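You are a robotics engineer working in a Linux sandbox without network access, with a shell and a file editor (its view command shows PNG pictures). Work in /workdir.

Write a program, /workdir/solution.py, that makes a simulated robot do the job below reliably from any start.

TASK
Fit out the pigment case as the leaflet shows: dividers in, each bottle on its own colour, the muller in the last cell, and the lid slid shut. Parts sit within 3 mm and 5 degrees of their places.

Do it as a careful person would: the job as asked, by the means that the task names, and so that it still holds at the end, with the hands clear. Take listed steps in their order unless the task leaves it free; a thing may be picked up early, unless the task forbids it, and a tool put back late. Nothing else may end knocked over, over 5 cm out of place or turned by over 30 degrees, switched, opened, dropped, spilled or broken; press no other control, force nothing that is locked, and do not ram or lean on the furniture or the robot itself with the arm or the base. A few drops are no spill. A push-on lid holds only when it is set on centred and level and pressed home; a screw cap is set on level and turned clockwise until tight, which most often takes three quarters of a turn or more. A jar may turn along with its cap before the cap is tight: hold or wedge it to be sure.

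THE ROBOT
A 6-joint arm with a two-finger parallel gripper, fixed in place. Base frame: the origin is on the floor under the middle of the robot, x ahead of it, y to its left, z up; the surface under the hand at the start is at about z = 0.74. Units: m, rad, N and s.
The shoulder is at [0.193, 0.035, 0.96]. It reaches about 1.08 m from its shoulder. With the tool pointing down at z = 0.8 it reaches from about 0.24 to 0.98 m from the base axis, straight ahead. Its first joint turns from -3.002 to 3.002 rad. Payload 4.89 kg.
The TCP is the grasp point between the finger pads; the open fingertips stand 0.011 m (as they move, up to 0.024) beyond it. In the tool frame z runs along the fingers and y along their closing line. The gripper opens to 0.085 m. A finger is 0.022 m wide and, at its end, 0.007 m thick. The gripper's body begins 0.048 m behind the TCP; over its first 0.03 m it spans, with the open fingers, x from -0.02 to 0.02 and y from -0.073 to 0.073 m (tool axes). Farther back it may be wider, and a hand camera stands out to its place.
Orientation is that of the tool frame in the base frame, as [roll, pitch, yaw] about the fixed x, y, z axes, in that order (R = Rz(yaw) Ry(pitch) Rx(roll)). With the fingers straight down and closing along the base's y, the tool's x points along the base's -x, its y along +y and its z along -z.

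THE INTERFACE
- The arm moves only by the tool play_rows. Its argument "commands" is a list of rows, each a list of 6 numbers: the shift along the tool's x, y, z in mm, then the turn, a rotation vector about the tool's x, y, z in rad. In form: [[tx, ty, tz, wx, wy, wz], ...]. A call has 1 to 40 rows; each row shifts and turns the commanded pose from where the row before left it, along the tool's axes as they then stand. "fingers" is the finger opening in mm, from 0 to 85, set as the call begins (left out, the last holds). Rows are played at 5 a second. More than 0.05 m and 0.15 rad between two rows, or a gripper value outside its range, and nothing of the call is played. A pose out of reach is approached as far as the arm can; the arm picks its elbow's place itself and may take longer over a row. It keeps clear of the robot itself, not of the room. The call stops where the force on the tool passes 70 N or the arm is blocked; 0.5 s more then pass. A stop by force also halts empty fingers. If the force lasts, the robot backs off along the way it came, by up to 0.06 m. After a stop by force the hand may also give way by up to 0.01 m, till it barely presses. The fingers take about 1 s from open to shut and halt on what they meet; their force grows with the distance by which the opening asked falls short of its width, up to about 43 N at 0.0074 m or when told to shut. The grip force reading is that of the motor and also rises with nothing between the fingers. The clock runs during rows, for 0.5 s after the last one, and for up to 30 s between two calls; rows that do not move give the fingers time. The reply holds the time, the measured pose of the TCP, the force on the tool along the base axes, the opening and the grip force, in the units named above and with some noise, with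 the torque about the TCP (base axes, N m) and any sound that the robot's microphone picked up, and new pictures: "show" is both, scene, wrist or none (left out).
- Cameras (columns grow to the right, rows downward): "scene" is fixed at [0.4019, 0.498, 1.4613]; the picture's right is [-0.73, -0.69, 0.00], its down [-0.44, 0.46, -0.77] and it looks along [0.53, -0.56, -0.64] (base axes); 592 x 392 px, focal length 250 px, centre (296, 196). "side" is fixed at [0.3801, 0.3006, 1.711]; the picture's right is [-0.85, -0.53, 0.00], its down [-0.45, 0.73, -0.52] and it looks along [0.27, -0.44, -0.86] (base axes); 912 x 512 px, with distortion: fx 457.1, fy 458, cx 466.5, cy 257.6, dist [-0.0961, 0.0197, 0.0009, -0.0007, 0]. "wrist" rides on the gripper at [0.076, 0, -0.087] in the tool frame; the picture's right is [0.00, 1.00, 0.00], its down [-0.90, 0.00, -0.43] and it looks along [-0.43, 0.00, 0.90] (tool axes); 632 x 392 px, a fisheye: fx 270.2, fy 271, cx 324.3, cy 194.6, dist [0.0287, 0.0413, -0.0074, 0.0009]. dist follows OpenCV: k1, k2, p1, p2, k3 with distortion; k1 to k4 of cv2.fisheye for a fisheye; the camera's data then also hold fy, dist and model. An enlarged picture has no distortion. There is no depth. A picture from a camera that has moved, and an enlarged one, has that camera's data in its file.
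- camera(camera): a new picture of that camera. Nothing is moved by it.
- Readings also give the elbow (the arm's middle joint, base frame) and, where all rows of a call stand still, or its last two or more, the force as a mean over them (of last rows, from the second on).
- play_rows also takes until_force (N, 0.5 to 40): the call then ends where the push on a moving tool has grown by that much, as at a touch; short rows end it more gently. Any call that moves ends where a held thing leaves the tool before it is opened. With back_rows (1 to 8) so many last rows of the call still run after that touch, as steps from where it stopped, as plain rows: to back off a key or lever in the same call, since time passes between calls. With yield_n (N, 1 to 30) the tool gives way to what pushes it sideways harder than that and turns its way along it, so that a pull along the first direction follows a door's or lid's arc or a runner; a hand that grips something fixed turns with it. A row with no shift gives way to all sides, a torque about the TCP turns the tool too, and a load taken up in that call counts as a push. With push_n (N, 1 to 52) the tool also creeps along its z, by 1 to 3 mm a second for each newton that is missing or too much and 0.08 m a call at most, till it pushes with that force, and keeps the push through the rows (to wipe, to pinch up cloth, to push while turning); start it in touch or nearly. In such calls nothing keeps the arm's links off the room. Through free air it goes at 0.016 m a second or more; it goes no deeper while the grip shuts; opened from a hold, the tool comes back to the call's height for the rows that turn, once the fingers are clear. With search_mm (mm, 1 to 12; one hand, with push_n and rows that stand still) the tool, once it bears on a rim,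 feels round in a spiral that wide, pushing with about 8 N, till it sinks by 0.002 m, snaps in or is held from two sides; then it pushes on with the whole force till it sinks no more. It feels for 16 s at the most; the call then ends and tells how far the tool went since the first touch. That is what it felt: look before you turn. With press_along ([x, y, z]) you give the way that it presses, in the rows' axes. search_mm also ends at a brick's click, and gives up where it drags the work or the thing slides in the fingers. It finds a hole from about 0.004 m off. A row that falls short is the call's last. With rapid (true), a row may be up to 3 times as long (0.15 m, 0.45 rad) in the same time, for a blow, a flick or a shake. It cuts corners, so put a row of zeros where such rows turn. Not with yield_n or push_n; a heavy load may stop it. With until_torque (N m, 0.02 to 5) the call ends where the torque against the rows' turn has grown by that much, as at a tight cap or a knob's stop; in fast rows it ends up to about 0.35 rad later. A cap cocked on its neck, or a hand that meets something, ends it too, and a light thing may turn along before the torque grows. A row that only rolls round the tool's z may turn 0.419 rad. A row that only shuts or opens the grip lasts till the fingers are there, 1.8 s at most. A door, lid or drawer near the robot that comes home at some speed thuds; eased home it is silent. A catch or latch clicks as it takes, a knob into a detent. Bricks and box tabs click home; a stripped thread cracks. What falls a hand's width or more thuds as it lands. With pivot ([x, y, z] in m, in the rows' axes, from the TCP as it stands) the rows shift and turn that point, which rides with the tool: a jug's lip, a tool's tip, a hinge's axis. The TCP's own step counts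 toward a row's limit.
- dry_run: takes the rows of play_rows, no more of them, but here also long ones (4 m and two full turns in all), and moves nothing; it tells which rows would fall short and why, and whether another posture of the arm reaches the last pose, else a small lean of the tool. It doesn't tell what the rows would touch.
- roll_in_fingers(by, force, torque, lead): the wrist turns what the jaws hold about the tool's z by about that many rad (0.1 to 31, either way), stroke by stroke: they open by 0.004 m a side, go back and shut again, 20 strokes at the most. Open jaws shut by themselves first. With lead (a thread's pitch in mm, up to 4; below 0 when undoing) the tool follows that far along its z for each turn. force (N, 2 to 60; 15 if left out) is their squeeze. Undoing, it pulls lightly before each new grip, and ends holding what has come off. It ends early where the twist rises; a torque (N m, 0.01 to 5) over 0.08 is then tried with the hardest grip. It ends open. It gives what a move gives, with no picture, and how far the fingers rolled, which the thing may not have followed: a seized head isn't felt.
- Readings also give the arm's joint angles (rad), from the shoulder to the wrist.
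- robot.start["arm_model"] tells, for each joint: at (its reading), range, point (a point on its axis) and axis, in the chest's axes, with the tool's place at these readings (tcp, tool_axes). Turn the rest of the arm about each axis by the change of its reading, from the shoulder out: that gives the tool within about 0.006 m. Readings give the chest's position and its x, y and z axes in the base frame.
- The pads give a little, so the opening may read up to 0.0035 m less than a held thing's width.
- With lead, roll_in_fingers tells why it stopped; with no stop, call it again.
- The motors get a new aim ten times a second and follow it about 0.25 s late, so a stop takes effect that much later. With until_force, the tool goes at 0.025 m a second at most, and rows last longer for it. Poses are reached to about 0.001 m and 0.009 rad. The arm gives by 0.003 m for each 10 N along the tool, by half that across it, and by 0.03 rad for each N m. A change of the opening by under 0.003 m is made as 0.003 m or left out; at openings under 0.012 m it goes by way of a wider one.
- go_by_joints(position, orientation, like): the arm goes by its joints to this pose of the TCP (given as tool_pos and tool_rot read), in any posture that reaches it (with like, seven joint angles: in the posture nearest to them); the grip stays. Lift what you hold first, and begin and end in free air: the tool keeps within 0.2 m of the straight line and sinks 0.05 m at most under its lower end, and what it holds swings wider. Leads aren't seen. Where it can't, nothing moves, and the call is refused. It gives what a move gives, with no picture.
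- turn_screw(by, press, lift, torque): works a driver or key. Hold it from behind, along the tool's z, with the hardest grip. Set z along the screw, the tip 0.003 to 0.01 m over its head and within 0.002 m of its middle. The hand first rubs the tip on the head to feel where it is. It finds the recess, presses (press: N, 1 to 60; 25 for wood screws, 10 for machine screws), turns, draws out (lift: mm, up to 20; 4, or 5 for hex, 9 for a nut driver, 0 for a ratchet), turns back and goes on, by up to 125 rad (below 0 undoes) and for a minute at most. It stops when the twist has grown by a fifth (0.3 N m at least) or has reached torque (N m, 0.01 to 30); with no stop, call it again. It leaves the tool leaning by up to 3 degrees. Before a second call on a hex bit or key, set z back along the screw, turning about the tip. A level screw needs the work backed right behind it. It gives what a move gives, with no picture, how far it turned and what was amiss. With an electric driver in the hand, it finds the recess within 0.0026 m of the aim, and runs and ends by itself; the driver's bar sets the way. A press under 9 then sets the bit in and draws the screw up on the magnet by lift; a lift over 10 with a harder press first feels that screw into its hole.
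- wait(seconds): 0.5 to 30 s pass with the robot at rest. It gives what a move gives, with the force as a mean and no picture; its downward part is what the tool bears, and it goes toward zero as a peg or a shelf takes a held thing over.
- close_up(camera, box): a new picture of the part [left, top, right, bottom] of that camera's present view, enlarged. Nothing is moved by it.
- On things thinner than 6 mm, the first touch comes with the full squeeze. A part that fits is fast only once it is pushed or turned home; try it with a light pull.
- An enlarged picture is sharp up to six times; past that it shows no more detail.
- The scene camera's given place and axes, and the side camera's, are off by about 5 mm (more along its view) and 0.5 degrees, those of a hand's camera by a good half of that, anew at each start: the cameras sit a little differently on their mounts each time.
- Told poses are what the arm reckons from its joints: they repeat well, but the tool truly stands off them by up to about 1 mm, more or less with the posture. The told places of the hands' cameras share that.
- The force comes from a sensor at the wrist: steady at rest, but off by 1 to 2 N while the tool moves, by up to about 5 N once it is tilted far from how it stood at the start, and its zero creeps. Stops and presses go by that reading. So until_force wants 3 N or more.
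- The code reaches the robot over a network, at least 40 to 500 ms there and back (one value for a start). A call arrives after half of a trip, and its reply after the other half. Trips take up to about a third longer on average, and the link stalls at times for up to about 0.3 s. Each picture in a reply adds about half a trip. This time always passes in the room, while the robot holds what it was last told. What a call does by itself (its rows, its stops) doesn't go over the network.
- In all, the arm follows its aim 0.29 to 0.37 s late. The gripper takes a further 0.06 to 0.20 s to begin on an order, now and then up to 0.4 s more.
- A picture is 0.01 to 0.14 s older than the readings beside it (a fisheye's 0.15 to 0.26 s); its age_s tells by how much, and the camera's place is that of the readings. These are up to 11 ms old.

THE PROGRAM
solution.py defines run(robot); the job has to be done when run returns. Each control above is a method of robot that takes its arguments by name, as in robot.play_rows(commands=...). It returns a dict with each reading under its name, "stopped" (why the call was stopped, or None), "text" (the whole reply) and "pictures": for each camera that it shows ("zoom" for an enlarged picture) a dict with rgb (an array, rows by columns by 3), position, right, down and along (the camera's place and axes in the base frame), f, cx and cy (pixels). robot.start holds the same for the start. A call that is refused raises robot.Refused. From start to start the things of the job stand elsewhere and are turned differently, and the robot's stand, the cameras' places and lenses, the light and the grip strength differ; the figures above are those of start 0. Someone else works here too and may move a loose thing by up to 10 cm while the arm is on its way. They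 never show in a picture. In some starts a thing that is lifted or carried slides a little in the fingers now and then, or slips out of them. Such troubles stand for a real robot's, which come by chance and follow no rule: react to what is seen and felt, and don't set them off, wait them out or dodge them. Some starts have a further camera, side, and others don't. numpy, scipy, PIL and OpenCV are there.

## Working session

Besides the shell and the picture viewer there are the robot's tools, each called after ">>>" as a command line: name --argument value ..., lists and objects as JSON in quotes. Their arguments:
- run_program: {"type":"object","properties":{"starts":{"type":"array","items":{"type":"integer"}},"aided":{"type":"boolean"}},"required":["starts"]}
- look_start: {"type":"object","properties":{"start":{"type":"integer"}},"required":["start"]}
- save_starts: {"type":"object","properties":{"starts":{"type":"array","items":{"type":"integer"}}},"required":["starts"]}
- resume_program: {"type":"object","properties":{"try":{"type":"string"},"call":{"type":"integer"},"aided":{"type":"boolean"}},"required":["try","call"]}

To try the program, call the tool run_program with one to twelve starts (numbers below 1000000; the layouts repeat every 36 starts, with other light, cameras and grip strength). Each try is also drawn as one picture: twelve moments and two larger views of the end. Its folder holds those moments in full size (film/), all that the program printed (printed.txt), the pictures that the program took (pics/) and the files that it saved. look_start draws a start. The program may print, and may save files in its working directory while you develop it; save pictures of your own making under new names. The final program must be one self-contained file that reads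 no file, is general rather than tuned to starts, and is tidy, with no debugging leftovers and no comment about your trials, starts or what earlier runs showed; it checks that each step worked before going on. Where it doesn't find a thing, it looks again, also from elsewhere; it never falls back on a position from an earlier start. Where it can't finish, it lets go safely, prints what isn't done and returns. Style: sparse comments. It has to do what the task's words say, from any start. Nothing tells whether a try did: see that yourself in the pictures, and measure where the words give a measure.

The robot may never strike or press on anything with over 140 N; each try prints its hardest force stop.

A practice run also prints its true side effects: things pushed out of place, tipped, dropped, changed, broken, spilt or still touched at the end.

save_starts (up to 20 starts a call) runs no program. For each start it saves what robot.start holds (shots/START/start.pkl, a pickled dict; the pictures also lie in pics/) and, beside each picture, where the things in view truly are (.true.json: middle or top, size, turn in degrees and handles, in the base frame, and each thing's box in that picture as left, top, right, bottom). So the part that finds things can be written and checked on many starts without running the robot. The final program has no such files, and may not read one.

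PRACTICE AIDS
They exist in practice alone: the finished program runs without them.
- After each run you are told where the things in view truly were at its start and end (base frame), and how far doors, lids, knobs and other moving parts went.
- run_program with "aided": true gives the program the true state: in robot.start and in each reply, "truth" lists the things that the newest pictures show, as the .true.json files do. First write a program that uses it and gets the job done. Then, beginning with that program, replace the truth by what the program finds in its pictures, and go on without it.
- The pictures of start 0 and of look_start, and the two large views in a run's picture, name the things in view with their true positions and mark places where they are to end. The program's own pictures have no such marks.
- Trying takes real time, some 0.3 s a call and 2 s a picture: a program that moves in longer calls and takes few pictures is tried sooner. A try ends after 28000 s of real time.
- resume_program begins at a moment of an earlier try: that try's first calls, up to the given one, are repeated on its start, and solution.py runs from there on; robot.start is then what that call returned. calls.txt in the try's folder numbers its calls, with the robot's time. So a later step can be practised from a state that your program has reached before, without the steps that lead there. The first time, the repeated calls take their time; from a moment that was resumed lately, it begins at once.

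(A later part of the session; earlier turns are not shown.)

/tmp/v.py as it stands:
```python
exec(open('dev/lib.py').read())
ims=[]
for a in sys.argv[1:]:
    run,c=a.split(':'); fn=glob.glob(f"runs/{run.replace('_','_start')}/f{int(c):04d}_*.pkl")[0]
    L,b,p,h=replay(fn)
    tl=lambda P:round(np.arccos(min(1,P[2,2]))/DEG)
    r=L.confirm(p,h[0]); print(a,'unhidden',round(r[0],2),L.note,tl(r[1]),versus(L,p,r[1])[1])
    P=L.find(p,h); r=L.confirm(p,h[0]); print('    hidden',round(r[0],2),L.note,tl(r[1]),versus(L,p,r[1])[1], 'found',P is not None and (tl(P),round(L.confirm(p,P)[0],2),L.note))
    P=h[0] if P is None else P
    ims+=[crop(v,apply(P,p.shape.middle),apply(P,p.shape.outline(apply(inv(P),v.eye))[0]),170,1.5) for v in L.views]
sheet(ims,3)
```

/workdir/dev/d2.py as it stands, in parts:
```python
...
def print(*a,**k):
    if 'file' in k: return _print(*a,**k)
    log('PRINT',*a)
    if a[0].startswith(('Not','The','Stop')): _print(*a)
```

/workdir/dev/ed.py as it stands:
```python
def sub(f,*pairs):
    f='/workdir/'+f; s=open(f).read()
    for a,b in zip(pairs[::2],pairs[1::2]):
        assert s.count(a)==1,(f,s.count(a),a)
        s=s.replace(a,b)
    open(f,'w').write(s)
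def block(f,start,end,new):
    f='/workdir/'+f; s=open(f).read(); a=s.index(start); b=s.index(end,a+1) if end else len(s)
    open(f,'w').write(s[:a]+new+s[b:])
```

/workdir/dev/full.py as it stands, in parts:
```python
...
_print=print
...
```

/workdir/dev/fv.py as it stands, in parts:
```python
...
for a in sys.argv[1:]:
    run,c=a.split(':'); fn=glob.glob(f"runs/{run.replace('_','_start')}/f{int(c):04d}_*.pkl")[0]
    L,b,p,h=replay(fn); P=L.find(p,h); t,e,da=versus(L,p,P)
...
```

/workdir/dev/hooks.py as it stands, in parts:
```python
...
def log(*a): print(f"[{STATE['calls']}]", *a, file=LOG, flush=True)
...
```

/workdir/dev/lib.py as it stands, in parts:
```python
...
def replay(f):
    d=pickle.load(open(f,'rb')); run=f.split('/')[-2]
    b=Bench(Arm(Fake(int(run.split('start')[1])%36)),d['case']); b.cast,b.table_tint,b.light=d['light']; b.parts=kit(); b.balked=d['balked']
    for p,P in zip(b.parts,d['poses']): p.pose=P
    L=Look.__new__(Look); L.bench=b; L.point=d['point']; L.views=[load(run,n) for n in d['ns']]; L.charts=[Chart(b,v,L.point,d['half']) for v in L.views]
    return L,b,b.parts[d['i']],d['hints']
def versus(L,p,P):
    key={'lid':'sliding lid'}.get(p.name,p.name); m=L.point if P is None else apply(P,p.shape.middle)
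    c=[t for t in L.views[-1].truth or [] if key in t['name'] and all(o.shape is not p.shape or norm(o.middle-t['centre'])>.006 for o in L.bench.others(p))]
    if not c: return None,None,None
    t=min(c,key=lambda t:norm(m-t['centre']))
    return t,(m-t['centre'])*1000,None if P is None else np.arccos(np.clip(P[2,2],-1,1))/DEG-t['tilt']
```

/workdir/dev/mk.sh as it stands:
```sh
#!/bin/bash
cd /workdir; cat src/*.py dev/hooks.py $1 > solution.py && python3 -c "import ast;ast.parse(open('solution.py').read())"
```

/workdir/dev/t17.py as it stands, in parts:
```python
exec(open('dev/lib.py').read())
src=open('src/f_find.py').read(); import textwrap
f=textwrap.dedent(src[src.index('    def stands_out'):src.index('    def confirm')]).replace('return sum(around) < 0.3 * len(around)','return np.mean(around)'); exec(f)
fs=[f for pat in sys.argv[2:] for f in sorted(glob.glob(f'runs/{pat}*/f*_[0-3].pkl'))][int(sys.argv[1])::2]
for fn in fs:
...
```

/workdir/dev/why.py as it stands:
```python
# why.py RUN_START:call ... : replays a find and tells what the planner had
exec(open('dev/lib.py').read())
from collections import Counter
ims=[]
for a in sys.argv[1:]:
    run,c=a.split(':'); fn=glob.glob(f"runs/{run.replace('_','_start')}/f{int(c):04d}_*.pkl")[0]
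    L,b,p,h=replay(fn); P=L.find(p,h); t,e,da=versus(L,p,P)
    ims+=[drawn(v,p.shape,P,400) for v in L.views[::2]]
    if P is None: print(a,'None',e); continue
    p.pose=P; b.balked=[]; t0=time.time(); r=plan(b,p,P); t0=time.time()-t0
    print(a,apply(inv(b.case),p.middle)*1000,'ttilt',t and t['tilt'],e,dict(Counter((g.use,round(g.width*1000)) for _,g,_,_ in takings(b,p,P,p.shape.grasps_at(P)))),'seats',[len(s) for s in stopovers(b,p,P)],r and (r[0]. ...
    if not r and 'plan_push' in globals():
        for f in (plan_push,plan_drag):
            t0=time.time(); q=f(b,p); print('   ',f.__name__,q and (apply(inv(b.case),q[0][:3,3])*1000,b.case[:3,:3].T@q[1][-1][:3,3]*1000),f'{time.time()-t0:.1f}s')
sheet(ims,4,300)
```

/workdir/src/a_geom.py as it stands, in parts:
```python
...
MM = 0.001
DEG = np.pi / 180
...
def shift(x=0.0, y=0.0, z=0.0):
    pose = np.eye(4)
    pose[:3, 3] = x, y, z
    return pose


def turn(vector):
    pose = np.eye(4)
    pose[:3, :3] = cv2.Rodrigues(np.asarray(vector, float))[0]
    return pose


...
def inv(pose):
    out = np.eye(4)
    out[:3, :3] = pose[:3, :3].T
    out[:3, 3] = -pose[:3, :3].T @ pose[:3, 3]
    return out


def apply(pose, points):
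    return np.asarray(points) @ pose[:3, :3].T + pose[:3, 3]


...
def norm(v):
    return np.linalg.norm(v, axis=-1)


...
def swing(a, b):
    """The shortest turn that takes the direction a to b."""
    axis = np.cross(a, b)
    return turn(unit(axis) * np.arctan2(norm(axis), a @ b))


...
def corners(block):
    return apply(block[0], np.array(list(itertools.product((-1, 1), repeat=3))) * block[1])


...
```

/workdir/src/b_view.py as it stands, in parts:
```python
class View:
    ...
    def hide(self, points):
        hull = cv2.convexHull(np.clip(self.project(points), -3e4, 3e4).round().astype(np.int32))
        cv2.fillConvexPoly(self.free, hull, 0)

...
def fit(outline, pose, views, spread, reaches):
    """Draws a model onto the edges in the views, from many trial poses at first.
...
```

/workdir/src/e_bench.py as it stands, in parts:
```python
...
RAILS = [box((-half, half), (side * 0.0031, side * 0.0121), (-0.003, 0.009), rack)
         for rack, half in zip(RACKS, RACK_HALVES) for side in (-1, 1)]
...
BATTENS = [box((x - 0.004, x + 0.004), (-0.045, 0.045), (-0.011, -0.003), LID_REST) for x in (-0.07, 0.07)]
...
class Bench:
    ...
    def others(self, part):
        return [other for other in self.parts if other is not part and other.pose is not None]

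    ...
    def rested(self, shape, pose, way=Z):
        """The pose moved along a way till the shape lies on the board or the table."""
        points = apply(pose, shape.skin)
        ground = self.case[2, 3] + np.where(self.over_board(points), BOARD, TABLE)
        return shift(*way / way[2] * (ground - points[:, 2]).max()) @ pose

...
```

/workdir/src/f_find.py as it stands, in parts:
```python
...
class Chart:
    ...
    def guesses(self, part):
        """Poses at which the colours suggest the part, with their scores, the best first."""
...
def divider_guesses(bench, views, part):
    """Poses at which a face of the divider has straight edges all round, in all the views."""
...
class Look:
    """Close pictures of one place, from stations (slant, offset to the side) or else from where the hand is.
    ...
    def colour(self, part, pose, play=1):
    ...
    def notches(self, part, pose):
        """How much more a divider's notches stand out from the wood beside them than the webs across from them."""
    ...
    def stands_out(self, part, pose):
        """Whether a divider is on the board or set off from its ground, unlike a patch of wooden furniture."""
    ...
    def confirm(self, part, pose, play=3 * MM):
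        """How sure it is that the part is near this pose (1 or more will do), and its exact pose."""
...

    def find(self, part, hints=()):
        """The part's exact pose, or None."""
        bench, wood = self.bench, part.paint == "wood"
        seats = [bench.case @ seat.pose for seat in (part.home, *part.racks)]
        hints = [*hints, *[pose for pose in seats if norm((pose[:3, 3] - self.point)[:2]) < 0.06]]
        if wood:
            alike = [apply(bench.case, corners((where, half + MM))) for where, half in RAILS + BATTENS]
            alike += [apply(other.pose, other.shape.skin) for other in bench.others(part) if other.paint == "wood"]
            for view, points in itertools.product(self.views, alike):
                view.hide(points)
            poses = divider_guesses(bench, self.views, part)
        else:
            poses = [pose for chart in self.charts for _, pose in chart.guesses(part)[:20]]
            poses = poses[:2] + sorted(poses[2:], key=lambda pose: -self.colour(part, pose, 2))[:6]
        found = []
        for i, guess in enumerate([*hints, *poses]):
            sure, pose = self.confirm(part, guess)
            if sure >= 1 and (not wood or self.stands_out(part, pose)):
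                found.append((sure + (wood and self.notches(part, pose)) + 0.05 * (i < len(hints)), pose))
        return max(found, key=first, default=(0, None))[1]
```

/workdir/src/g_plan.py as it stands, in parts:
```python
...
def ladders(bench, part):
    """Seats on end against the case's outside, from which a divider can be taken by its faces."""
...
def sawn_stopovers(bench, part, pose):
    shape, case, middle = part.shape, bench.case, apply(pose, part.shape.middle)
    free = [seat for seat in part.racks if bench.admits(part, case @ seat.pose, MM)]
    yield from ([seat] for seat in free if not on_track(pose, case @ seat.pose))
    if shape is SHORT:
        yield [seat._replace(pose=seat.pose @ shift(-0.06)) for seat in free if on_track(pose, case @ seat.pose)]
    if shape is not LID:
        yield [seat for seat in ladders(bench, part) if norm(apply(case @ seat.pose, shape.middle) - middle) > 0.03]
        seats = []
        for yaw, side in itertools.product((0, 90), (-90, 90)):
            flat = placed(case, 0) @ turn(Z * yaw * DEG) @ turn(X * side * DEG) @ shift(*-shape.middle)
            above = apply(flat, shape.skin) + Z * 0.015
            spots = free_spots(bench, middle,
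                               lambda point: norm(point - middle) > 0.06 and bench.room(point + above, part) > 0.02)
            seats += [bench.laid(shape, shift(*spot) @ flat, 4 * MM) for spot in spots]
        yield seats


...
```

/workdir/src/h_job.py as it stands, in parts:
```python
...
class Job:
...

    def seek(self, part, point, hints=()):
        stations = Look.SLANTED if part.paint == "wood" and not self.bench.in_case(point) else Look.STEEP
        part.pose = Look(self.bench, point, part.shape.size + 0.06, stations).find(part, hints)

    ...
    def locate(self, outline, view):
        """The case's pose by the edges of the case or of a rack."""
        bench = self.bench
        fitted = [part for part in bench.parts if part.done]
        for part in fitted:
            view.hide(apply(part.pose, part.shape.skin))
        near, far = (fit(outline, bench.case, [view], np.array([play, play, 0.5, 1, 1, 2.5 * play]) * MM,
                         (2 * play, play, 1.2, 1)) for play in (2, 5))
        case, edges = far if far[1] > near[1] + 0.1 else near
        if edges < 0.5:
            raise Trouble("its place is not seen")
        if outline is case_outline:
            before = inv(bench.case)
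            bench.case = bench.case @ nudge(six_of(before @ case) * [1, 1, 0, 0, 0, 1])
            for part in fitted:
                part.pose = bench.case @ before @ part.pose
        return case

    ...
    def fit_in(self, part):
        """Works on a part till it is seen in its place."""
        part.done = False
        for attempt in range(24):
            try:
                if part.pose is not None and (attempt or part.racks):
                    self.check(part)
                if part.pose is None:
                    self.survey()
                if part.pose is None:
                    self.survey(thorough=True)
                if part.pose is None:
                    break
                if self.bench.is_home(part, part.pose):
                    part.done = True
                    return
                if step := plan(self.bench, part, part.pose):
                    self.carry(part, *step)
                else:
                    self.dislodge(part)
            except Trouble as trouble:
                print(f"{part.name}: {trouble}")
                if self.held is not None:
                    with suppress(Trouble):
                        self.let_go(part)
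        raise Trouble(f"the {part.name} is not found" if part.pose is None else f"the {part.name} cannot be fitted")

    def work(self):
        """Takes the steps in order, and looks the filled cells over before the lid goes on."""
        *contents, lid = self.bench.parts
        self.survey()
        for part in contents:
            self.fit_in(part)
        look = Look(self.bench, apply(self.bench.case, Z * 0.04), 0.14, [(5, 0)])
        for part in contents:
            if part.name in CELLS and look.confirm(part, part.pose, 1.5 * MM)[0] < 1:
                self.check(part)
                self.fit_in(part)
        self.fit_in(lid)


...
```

View /workdir/pics/m.png

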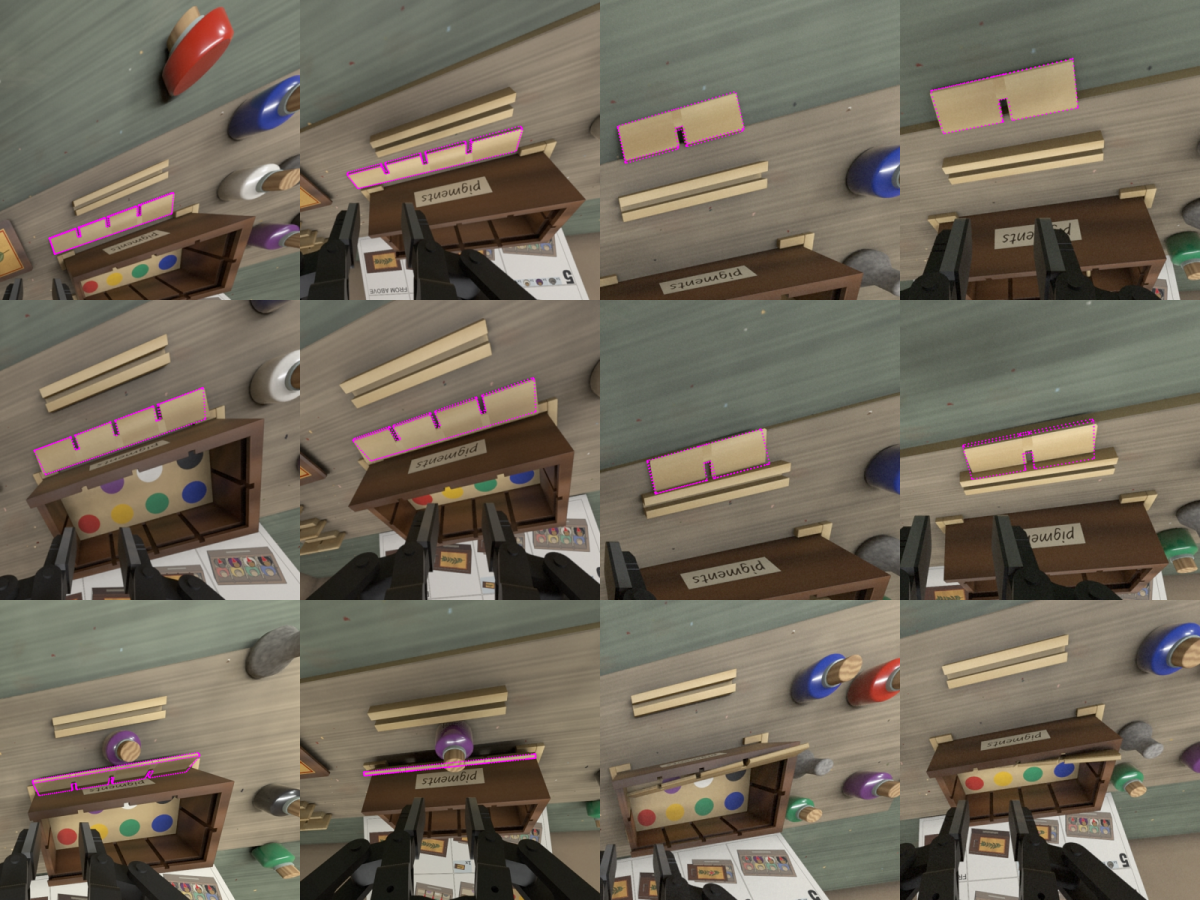

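```bash
cd /workdir && cat > /tmp/e.py <<'EOF'
exec(open('dev/ed.py').read())
sub('src/f_find.py','''                found.append((sure + (wood and self.notches(part, pose)) + 0.05 * (i < len(hints)), pose))
''','''                square = np.abs(pose[2, :3]).max() > 0.9999
                likely = 0.05 * (i < len(hints)) + (wood and 0.08 * square + self.notches(part, pose))
                found.append((sure + likely, pose))
''')
sub('src/g_plan.py','''        yield [seat for seat in ladders(bench, part) if norm(apply(case @ seat.pose, shape.middle) - middle) > 0.03]
''','''        for seat in ladders(bench, part):
            yield [seat] if norm(apply(case @ seat.pose, shape.middle) - middle) > 0.03 else []
''')
EOF
python3 /tmp/e.py; python3 dev/why.py 028_121:620 028_121:633 | cut -c1-120; python3 /tmp/v.py 028_122:332
```

```text
028_121:620 [   3.04 -175.19   -3.54] ttilt 90 [ 1.03 -1.35  1.78] {('fit', 34): 66} seats [1, 1, 1, 1, 0, 1, 1, 1, 1, 1
028_121:633 [   3.74 -166.32   -2.01] ttilt 90 [-0.11 -0.13  3.31] {('fit', 34): 36} seats [1, 1, 1, 1, 0, 1, 1, 1, 1, 1
028_122:332 unhidden 1.41 (0.98, 0.85) 0 [-0.36 -0.17  0.35]
    hidden 0.68 (0.57, 0.38) 4 [4.7  0.99 1.56] found False
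```

View /workdir/pics/m.png

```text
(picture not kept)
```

```bash
cd /workdir && cat > /tmp/v2.py <<'EOF'
exec(open('dev/lib.py').read())
for a in sys.argv[1:]:
    run,c=a.split(':'); fn=glob.glob(f"runs/{run.replace('_','_start')}/f{int(c):04d}_*.pkl")[0]
    L,b,p,h=replay(fn); L0=replay(fn)[0]
    tl=lambda P:round(np.arccos(min(1,P[2,2]))/DEG)
    P=L.find(p,h); about=shift(*apply(P,p.shape.middle)); Q=b.rested(p.shape,about@swing(P[:3,1]*np.sign(P[2,1]),Z)@inv(about)@P)
    print(a,'true',versus(L,p,P)[0]['tilt'])
    for nm,LL in (('masked',L),('open',L0)):
        for n2,R in (('found',P),('flat',Q)):
            r=LL.confirm(LL.bench.parts[b.parts.index(p)],R); print('  ',nm,n2,round(r[0],2),LL.note,tl(r[1]),versus(L,p,r[1])[1],round(L.notches(p,r[1]),2))
EOF
python3 /tmp/v2.py 028_121:620 028_121:633 028_121:657 028_121:418 028_118:384 028_122:118
```

```text
028_121:620 true 90
   masked found 1.3 (0.99, 0.75) 113 [ 1.07 -0.75  1.65] 0.15
   masked flat 1.36 (0.99, 0.81) 107 [ 0.22 -1.48  4.04] 0.1
   open found 1.29 (0.99, 0.74) 90 [ 0.12 -1.24 -0.18] 0.16
   open flat 1.18 (0.99, 0.65) 90 [-0.13 -1.26 -0.18] 0.16
028_121:633 true 90
   masked found 1.48 (0.98, 0.9) 104 [-0.18 -0.11  3.54] 0.14
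   masked flat 1.48 (0.98, 0.9) 104 [-0.1  -0.13  3.29] 0.15
   open found 1.27 (0.99, 0.73) 90 [-1.67  0.27 -0.18] 0.15
   open flat 1.42 (0.99, 0.85) 103 [-0.06 -0.17  3.16] 0.15
028_121:657 true 115
   masked found 1.48 (0.97, 0.91) 90 [53.69 18.95 16.82] -0.05
   masked flat 1.44 (0.89, 0.9) 90 [54.84 17.59 10.47] 0.03
   open found 1.16 (0.97, 0.64) 90 [53.11 18.69 12.45] -0.02
   open flat 1.24 (0.96, 0.72) 90 [53.31 18.76 11.65] -0.03
028_121:418 true 63
   masked found 1.09 (0.97, 0.59) 90 [ 2.3  -0.33 -7.18] 0.19
   masked flat 1.11 (0.97, 0.6) 90 [ 2.4  -0.35 -7.18] 0.19
   open found 1.11 (0.97, 0.6) 90 [ 2.29 -0.34 -7.18] 0.19
   open flat 1.12 (0.97, 0.61) 90 [ 2.42 -0.35 -7.18] 0.19
028_118:384 true 90
   masked found 1.23 (0.97, 0.7) 90 [-0.42  0.56  0.9 ] 0.21
   masked flat 1.23 (0.97, 0.7) 90 [-0.42  0.56  0.9 ] 0.21
   open found 1.24 (0.97, 0.71) 90 [-0.43  0.55  0.9 ] 0.21
   open flat 1.24 (0.97, 0.71) 90 [-0.43  0.55  0.9 ] 0.21
028_122:118 true 105
   masked found 1.29 (1.0, 0.75) 90 [ 1.12  0.32 -4.15] 0.21
   masked flat 1.3 (1.0, 0.75) 90 [ 1.12  0.31 -4.15] 0.21
   open found 1.29 (1.0, 0.75) 90 [ 1.12  0.32 -4.15] 0.21
   open flat 1.3 (1.0, 0.75) 90 [ 1.12  0.31 -4.15] 0.21
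```

```bash
cd /workdir && cat > dev/t18.py <<'EOF'
exec(open('dev/lib.py').read())
fs=[f for pat in sys.argv[2:] for f in sorted(glob.glob(f'runs/{pat}*/f*_[0-3].pkl'))]
def keep(f):
    r,c=f.split('/')[1],int(f.split('/')[2][1:5])
    return not (r=='027_start113' and 285<c<540 or r=='027_start118' and c>600 or r=='028_start121' and (c>600 or 140<c<228) or r=='028_start122' and (160<c<275 or 335<c<395))
for fn in [f for f in fs if keep(f)][int(sys.argv[1])::2]:
    L,b,p,h=replay(fn)
    try: P=L.find(p,h)
    except Trouble: continue
    t,e,da=versus(L,p,P)
    if t is None: continue
    k='none' if P is None else 'far' if norm(e)>12 else 'flip' if abs(da)>40 else 'off' if norm(e)>2.6 or abs(da)>7 else 'ok'
    print(fn[6:-6].replace('_start','_').replace('/f',':'),k,t['tilt'],da and round(da),round(norm(e),1),flush=True)
EOF
cat > dev/ev.sh <<'EOF'
#!/bin/bash
cd /workdir; export OMP_NUM_THREADS=1; python3 dev/t18.py 0 "$@" > /tmp/a.txt 2>&1 & python3 dev/t18.py 1 "$@" > /tmp/b.txt 2>&1; wait
cat /tmp/a.txt /tmp/b.txt | sort > /tmp/c.txt; cut -d' ' -f2 /tmp/c.txt | sort | uniq -c | tr '\n' ' '; echo; grep -v ' ok ' /tmp/c.txt | tr '\n' ';'; echo
EOF
chmod +x dev/ev.sh; time dev/ev.sh 027 028
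```

```text
      3 far       4 flip       3 none      10 off     170 ok 
27_112:0278 off 10 -10 2.5;27_112:0292 off 120 -30 5.6;27_113:0283 none 0 None 1.5;27_114:0189 flip 0 158 7.7;27_118:0350 flip 180 -180 0.6;27_118:0486 far 180 -31 21.3;27_118:0494 flip 180 -180 0.6;27_118:0567 flip 180 -180 1.5;28_118:0096 off 137 -8 3.4;28_118:0133 off 127 -8 0.6;28_118:0156 off 128 -8 0.5;28_120:0305 off 95 7 3.1;28_121:0092 off 3 24 6.8;28_121:0134 none 32 None 12.5;28_121:0229 far 32 39 13.7;28_121:0237 far 32 117 16.4;28_121:0350 off 90 3 4.5;28_121:0418 off 63 27 0.5;28_122:0118 off 105 -15 4.3;28_122:0332 none 0 None 0.8;
real	6m13.120s
user	10m18.705s
sys	0m8.877s
```

```bash
cd /workdir && cat > /tmp/e.py <<'EOF'
exec(open('dev/ed.py').read())
block('src/f_find.py','    def find(self, part, hints=()):',None,'''    def rated(self, part, guesses, favour=0.0, least=1.0):
        """The guesses that are confirmed, made exact, with their merits."""
        found = [self.confirm(part, guess) for guess in guesses]
        return [(sure + favour + (part.paint == "wood" and self.notches(part, pose)), pose)
                for sure, pose in found if sure >= least]

    def find_divider(self, part, hints):
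        bench, middle = self.bench, part.shape.middle
        found = self.rated(part, hints, 0.05, 1.25)
        alike = [apply(bench.case, corners((where, half + MM))) for where, half in RAILS + BATTENS]
        alike += [apply(other.pose, other.shape.skin) for other in bench.others(part) if other.paint == "wood"]
        for view, points in itertools.product(self.views, alike):
            view.hide(points)
        found += self.rated(part, hints, 0.05) + self.rated(part, divider_guesses(bench, self.views, part))
        # One long edge often fits while the roll about it is wrong.
        rolls = [(middle, 180), *itertools.product((0 * middle, 2 * middle), (-28, -14, 14, 28))]
        for _, pose in sorted(found, key=first)[-1:]:
            found += self.rated(part, [pose @ shift(*at) @ turn(X * roll * DEG) @ shift(*-at) for at, roll in rolls])
        return [(merit + 0.08 * (np.abs(pose[2, :3]).max() > 0.9999), pose)
                for merit, pose in found if self.stands_out(part, pose)]

    def find_painted(self, part, hints):
        poses = [pose for chart in self.charts for _, pose in chart.guesses(part)[:20]]
        poses = poses[:2] + sorted(poses[2:], key=lambda pose: -self.colour(part, pose, 2))[:6]
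        return self.rated(part, hints, 0.05) + self.rated(part, poses)

    def find(self, part, hints=()):
        """The part's exact pose, or None."""
        seats = [self.bench.case @ seat.pose for seat in (part.home, *part.racks)]
        hints = [*hints, *[pose for pose in seats if norm((pose[:3, 3] - self.point)[:2]) < 0.06]]
        found = (self.find_divider if part.paint == "wood" else self.find_painted)(part, hints)
        return max(found, key=first, default=(0, None))[1]
''')
block('src/h_job.py','        near, far = (fit(outline','        if edges < 0.5:','''        case, edges = bench.case, 0
        for play in itertools.takewhile(lambda _: edges < 0.9, (2, 5, 10)):
            spread = np.array([play, play, 0.5, 1, 1, 2.5 * play]) * MM
            seen, share = fit(outline, bench.case, [view], spread, (2 * play, play, min(play, 2.5), 1.2, 1))
            if share > edges + 0.1:
                case, edges = seen, share
''')
sub('src/h_job.py','''        part.done = False
        for attempt in range(24):
            try:
''','''        part.done, jolts = False, len(self.bench.balked)
        for attempt in range(24):
            try:
                if jolts < (jolts := len(self.bench.balked)):
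                    self.locate(case_outline, self.overview().views[0])
''','''        look = Look(self.bench, apply(self.bench.case, Z * 0.04), 0.14, [(5, 0)])
''','''        look = self.overview()
''','''    def seek(self''','''    def overview(self):
        return Look(self.bench, apply(self.bench.case, Z * 0.04), 0.14, [(5, 0)])

    def seek(self''')
EOF
python3 /tmp/e.py; time dev/ev.sh 027 028
```

```text
      1 far       1 flip       1 none       9 off     178 ok 
27_112:0278 off 10 -10 2.5;27_118:0486 flip 180 -180 0.6;28_113:0152 off 0 12 3.5;28_118:0133 off 127 -8 0.6;28_118:0156 off 128 -8 0.5;28_118:0193 off 131 8 1.6;28_120:0305 off 95 7 3.1;28_121:0092 off 3 24 6.8;28_121:0134 none 32 None 12.5;28_121:0229 off 32 27 9.7;28_121:0237 far 32 117 16.4;28_122:0118 off 105 -15 4.3;
real	8m33.642s
user	15m44.290s
sys	0m8.966s
```

```bash
cd /workdir && cat > /tmp/e.py <<'EOF'
exec(open('dev/ed.py').read())
sub('src/h_job.py','''                if jolts < (jolts := len(self.bench.balked)):
''','''                if len(self.bench.balked) > jolts:
                    jolts = len(self.bench.balked)
''')
EOF
python3 /tmp/e.py; cp -r src bak/src8; cat > dev/quiet.py <<'EOF'
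def print(*a,**k):
    if 'file' in k: return _print(*a,**k)
    log('PRINT',*a)
    if a[0].startswith(('Not','The','Stop')): _print(*a)
EOF
dev/mk.sh "dev/full.py dev/quiet.py"
```

```text
(no output)
```

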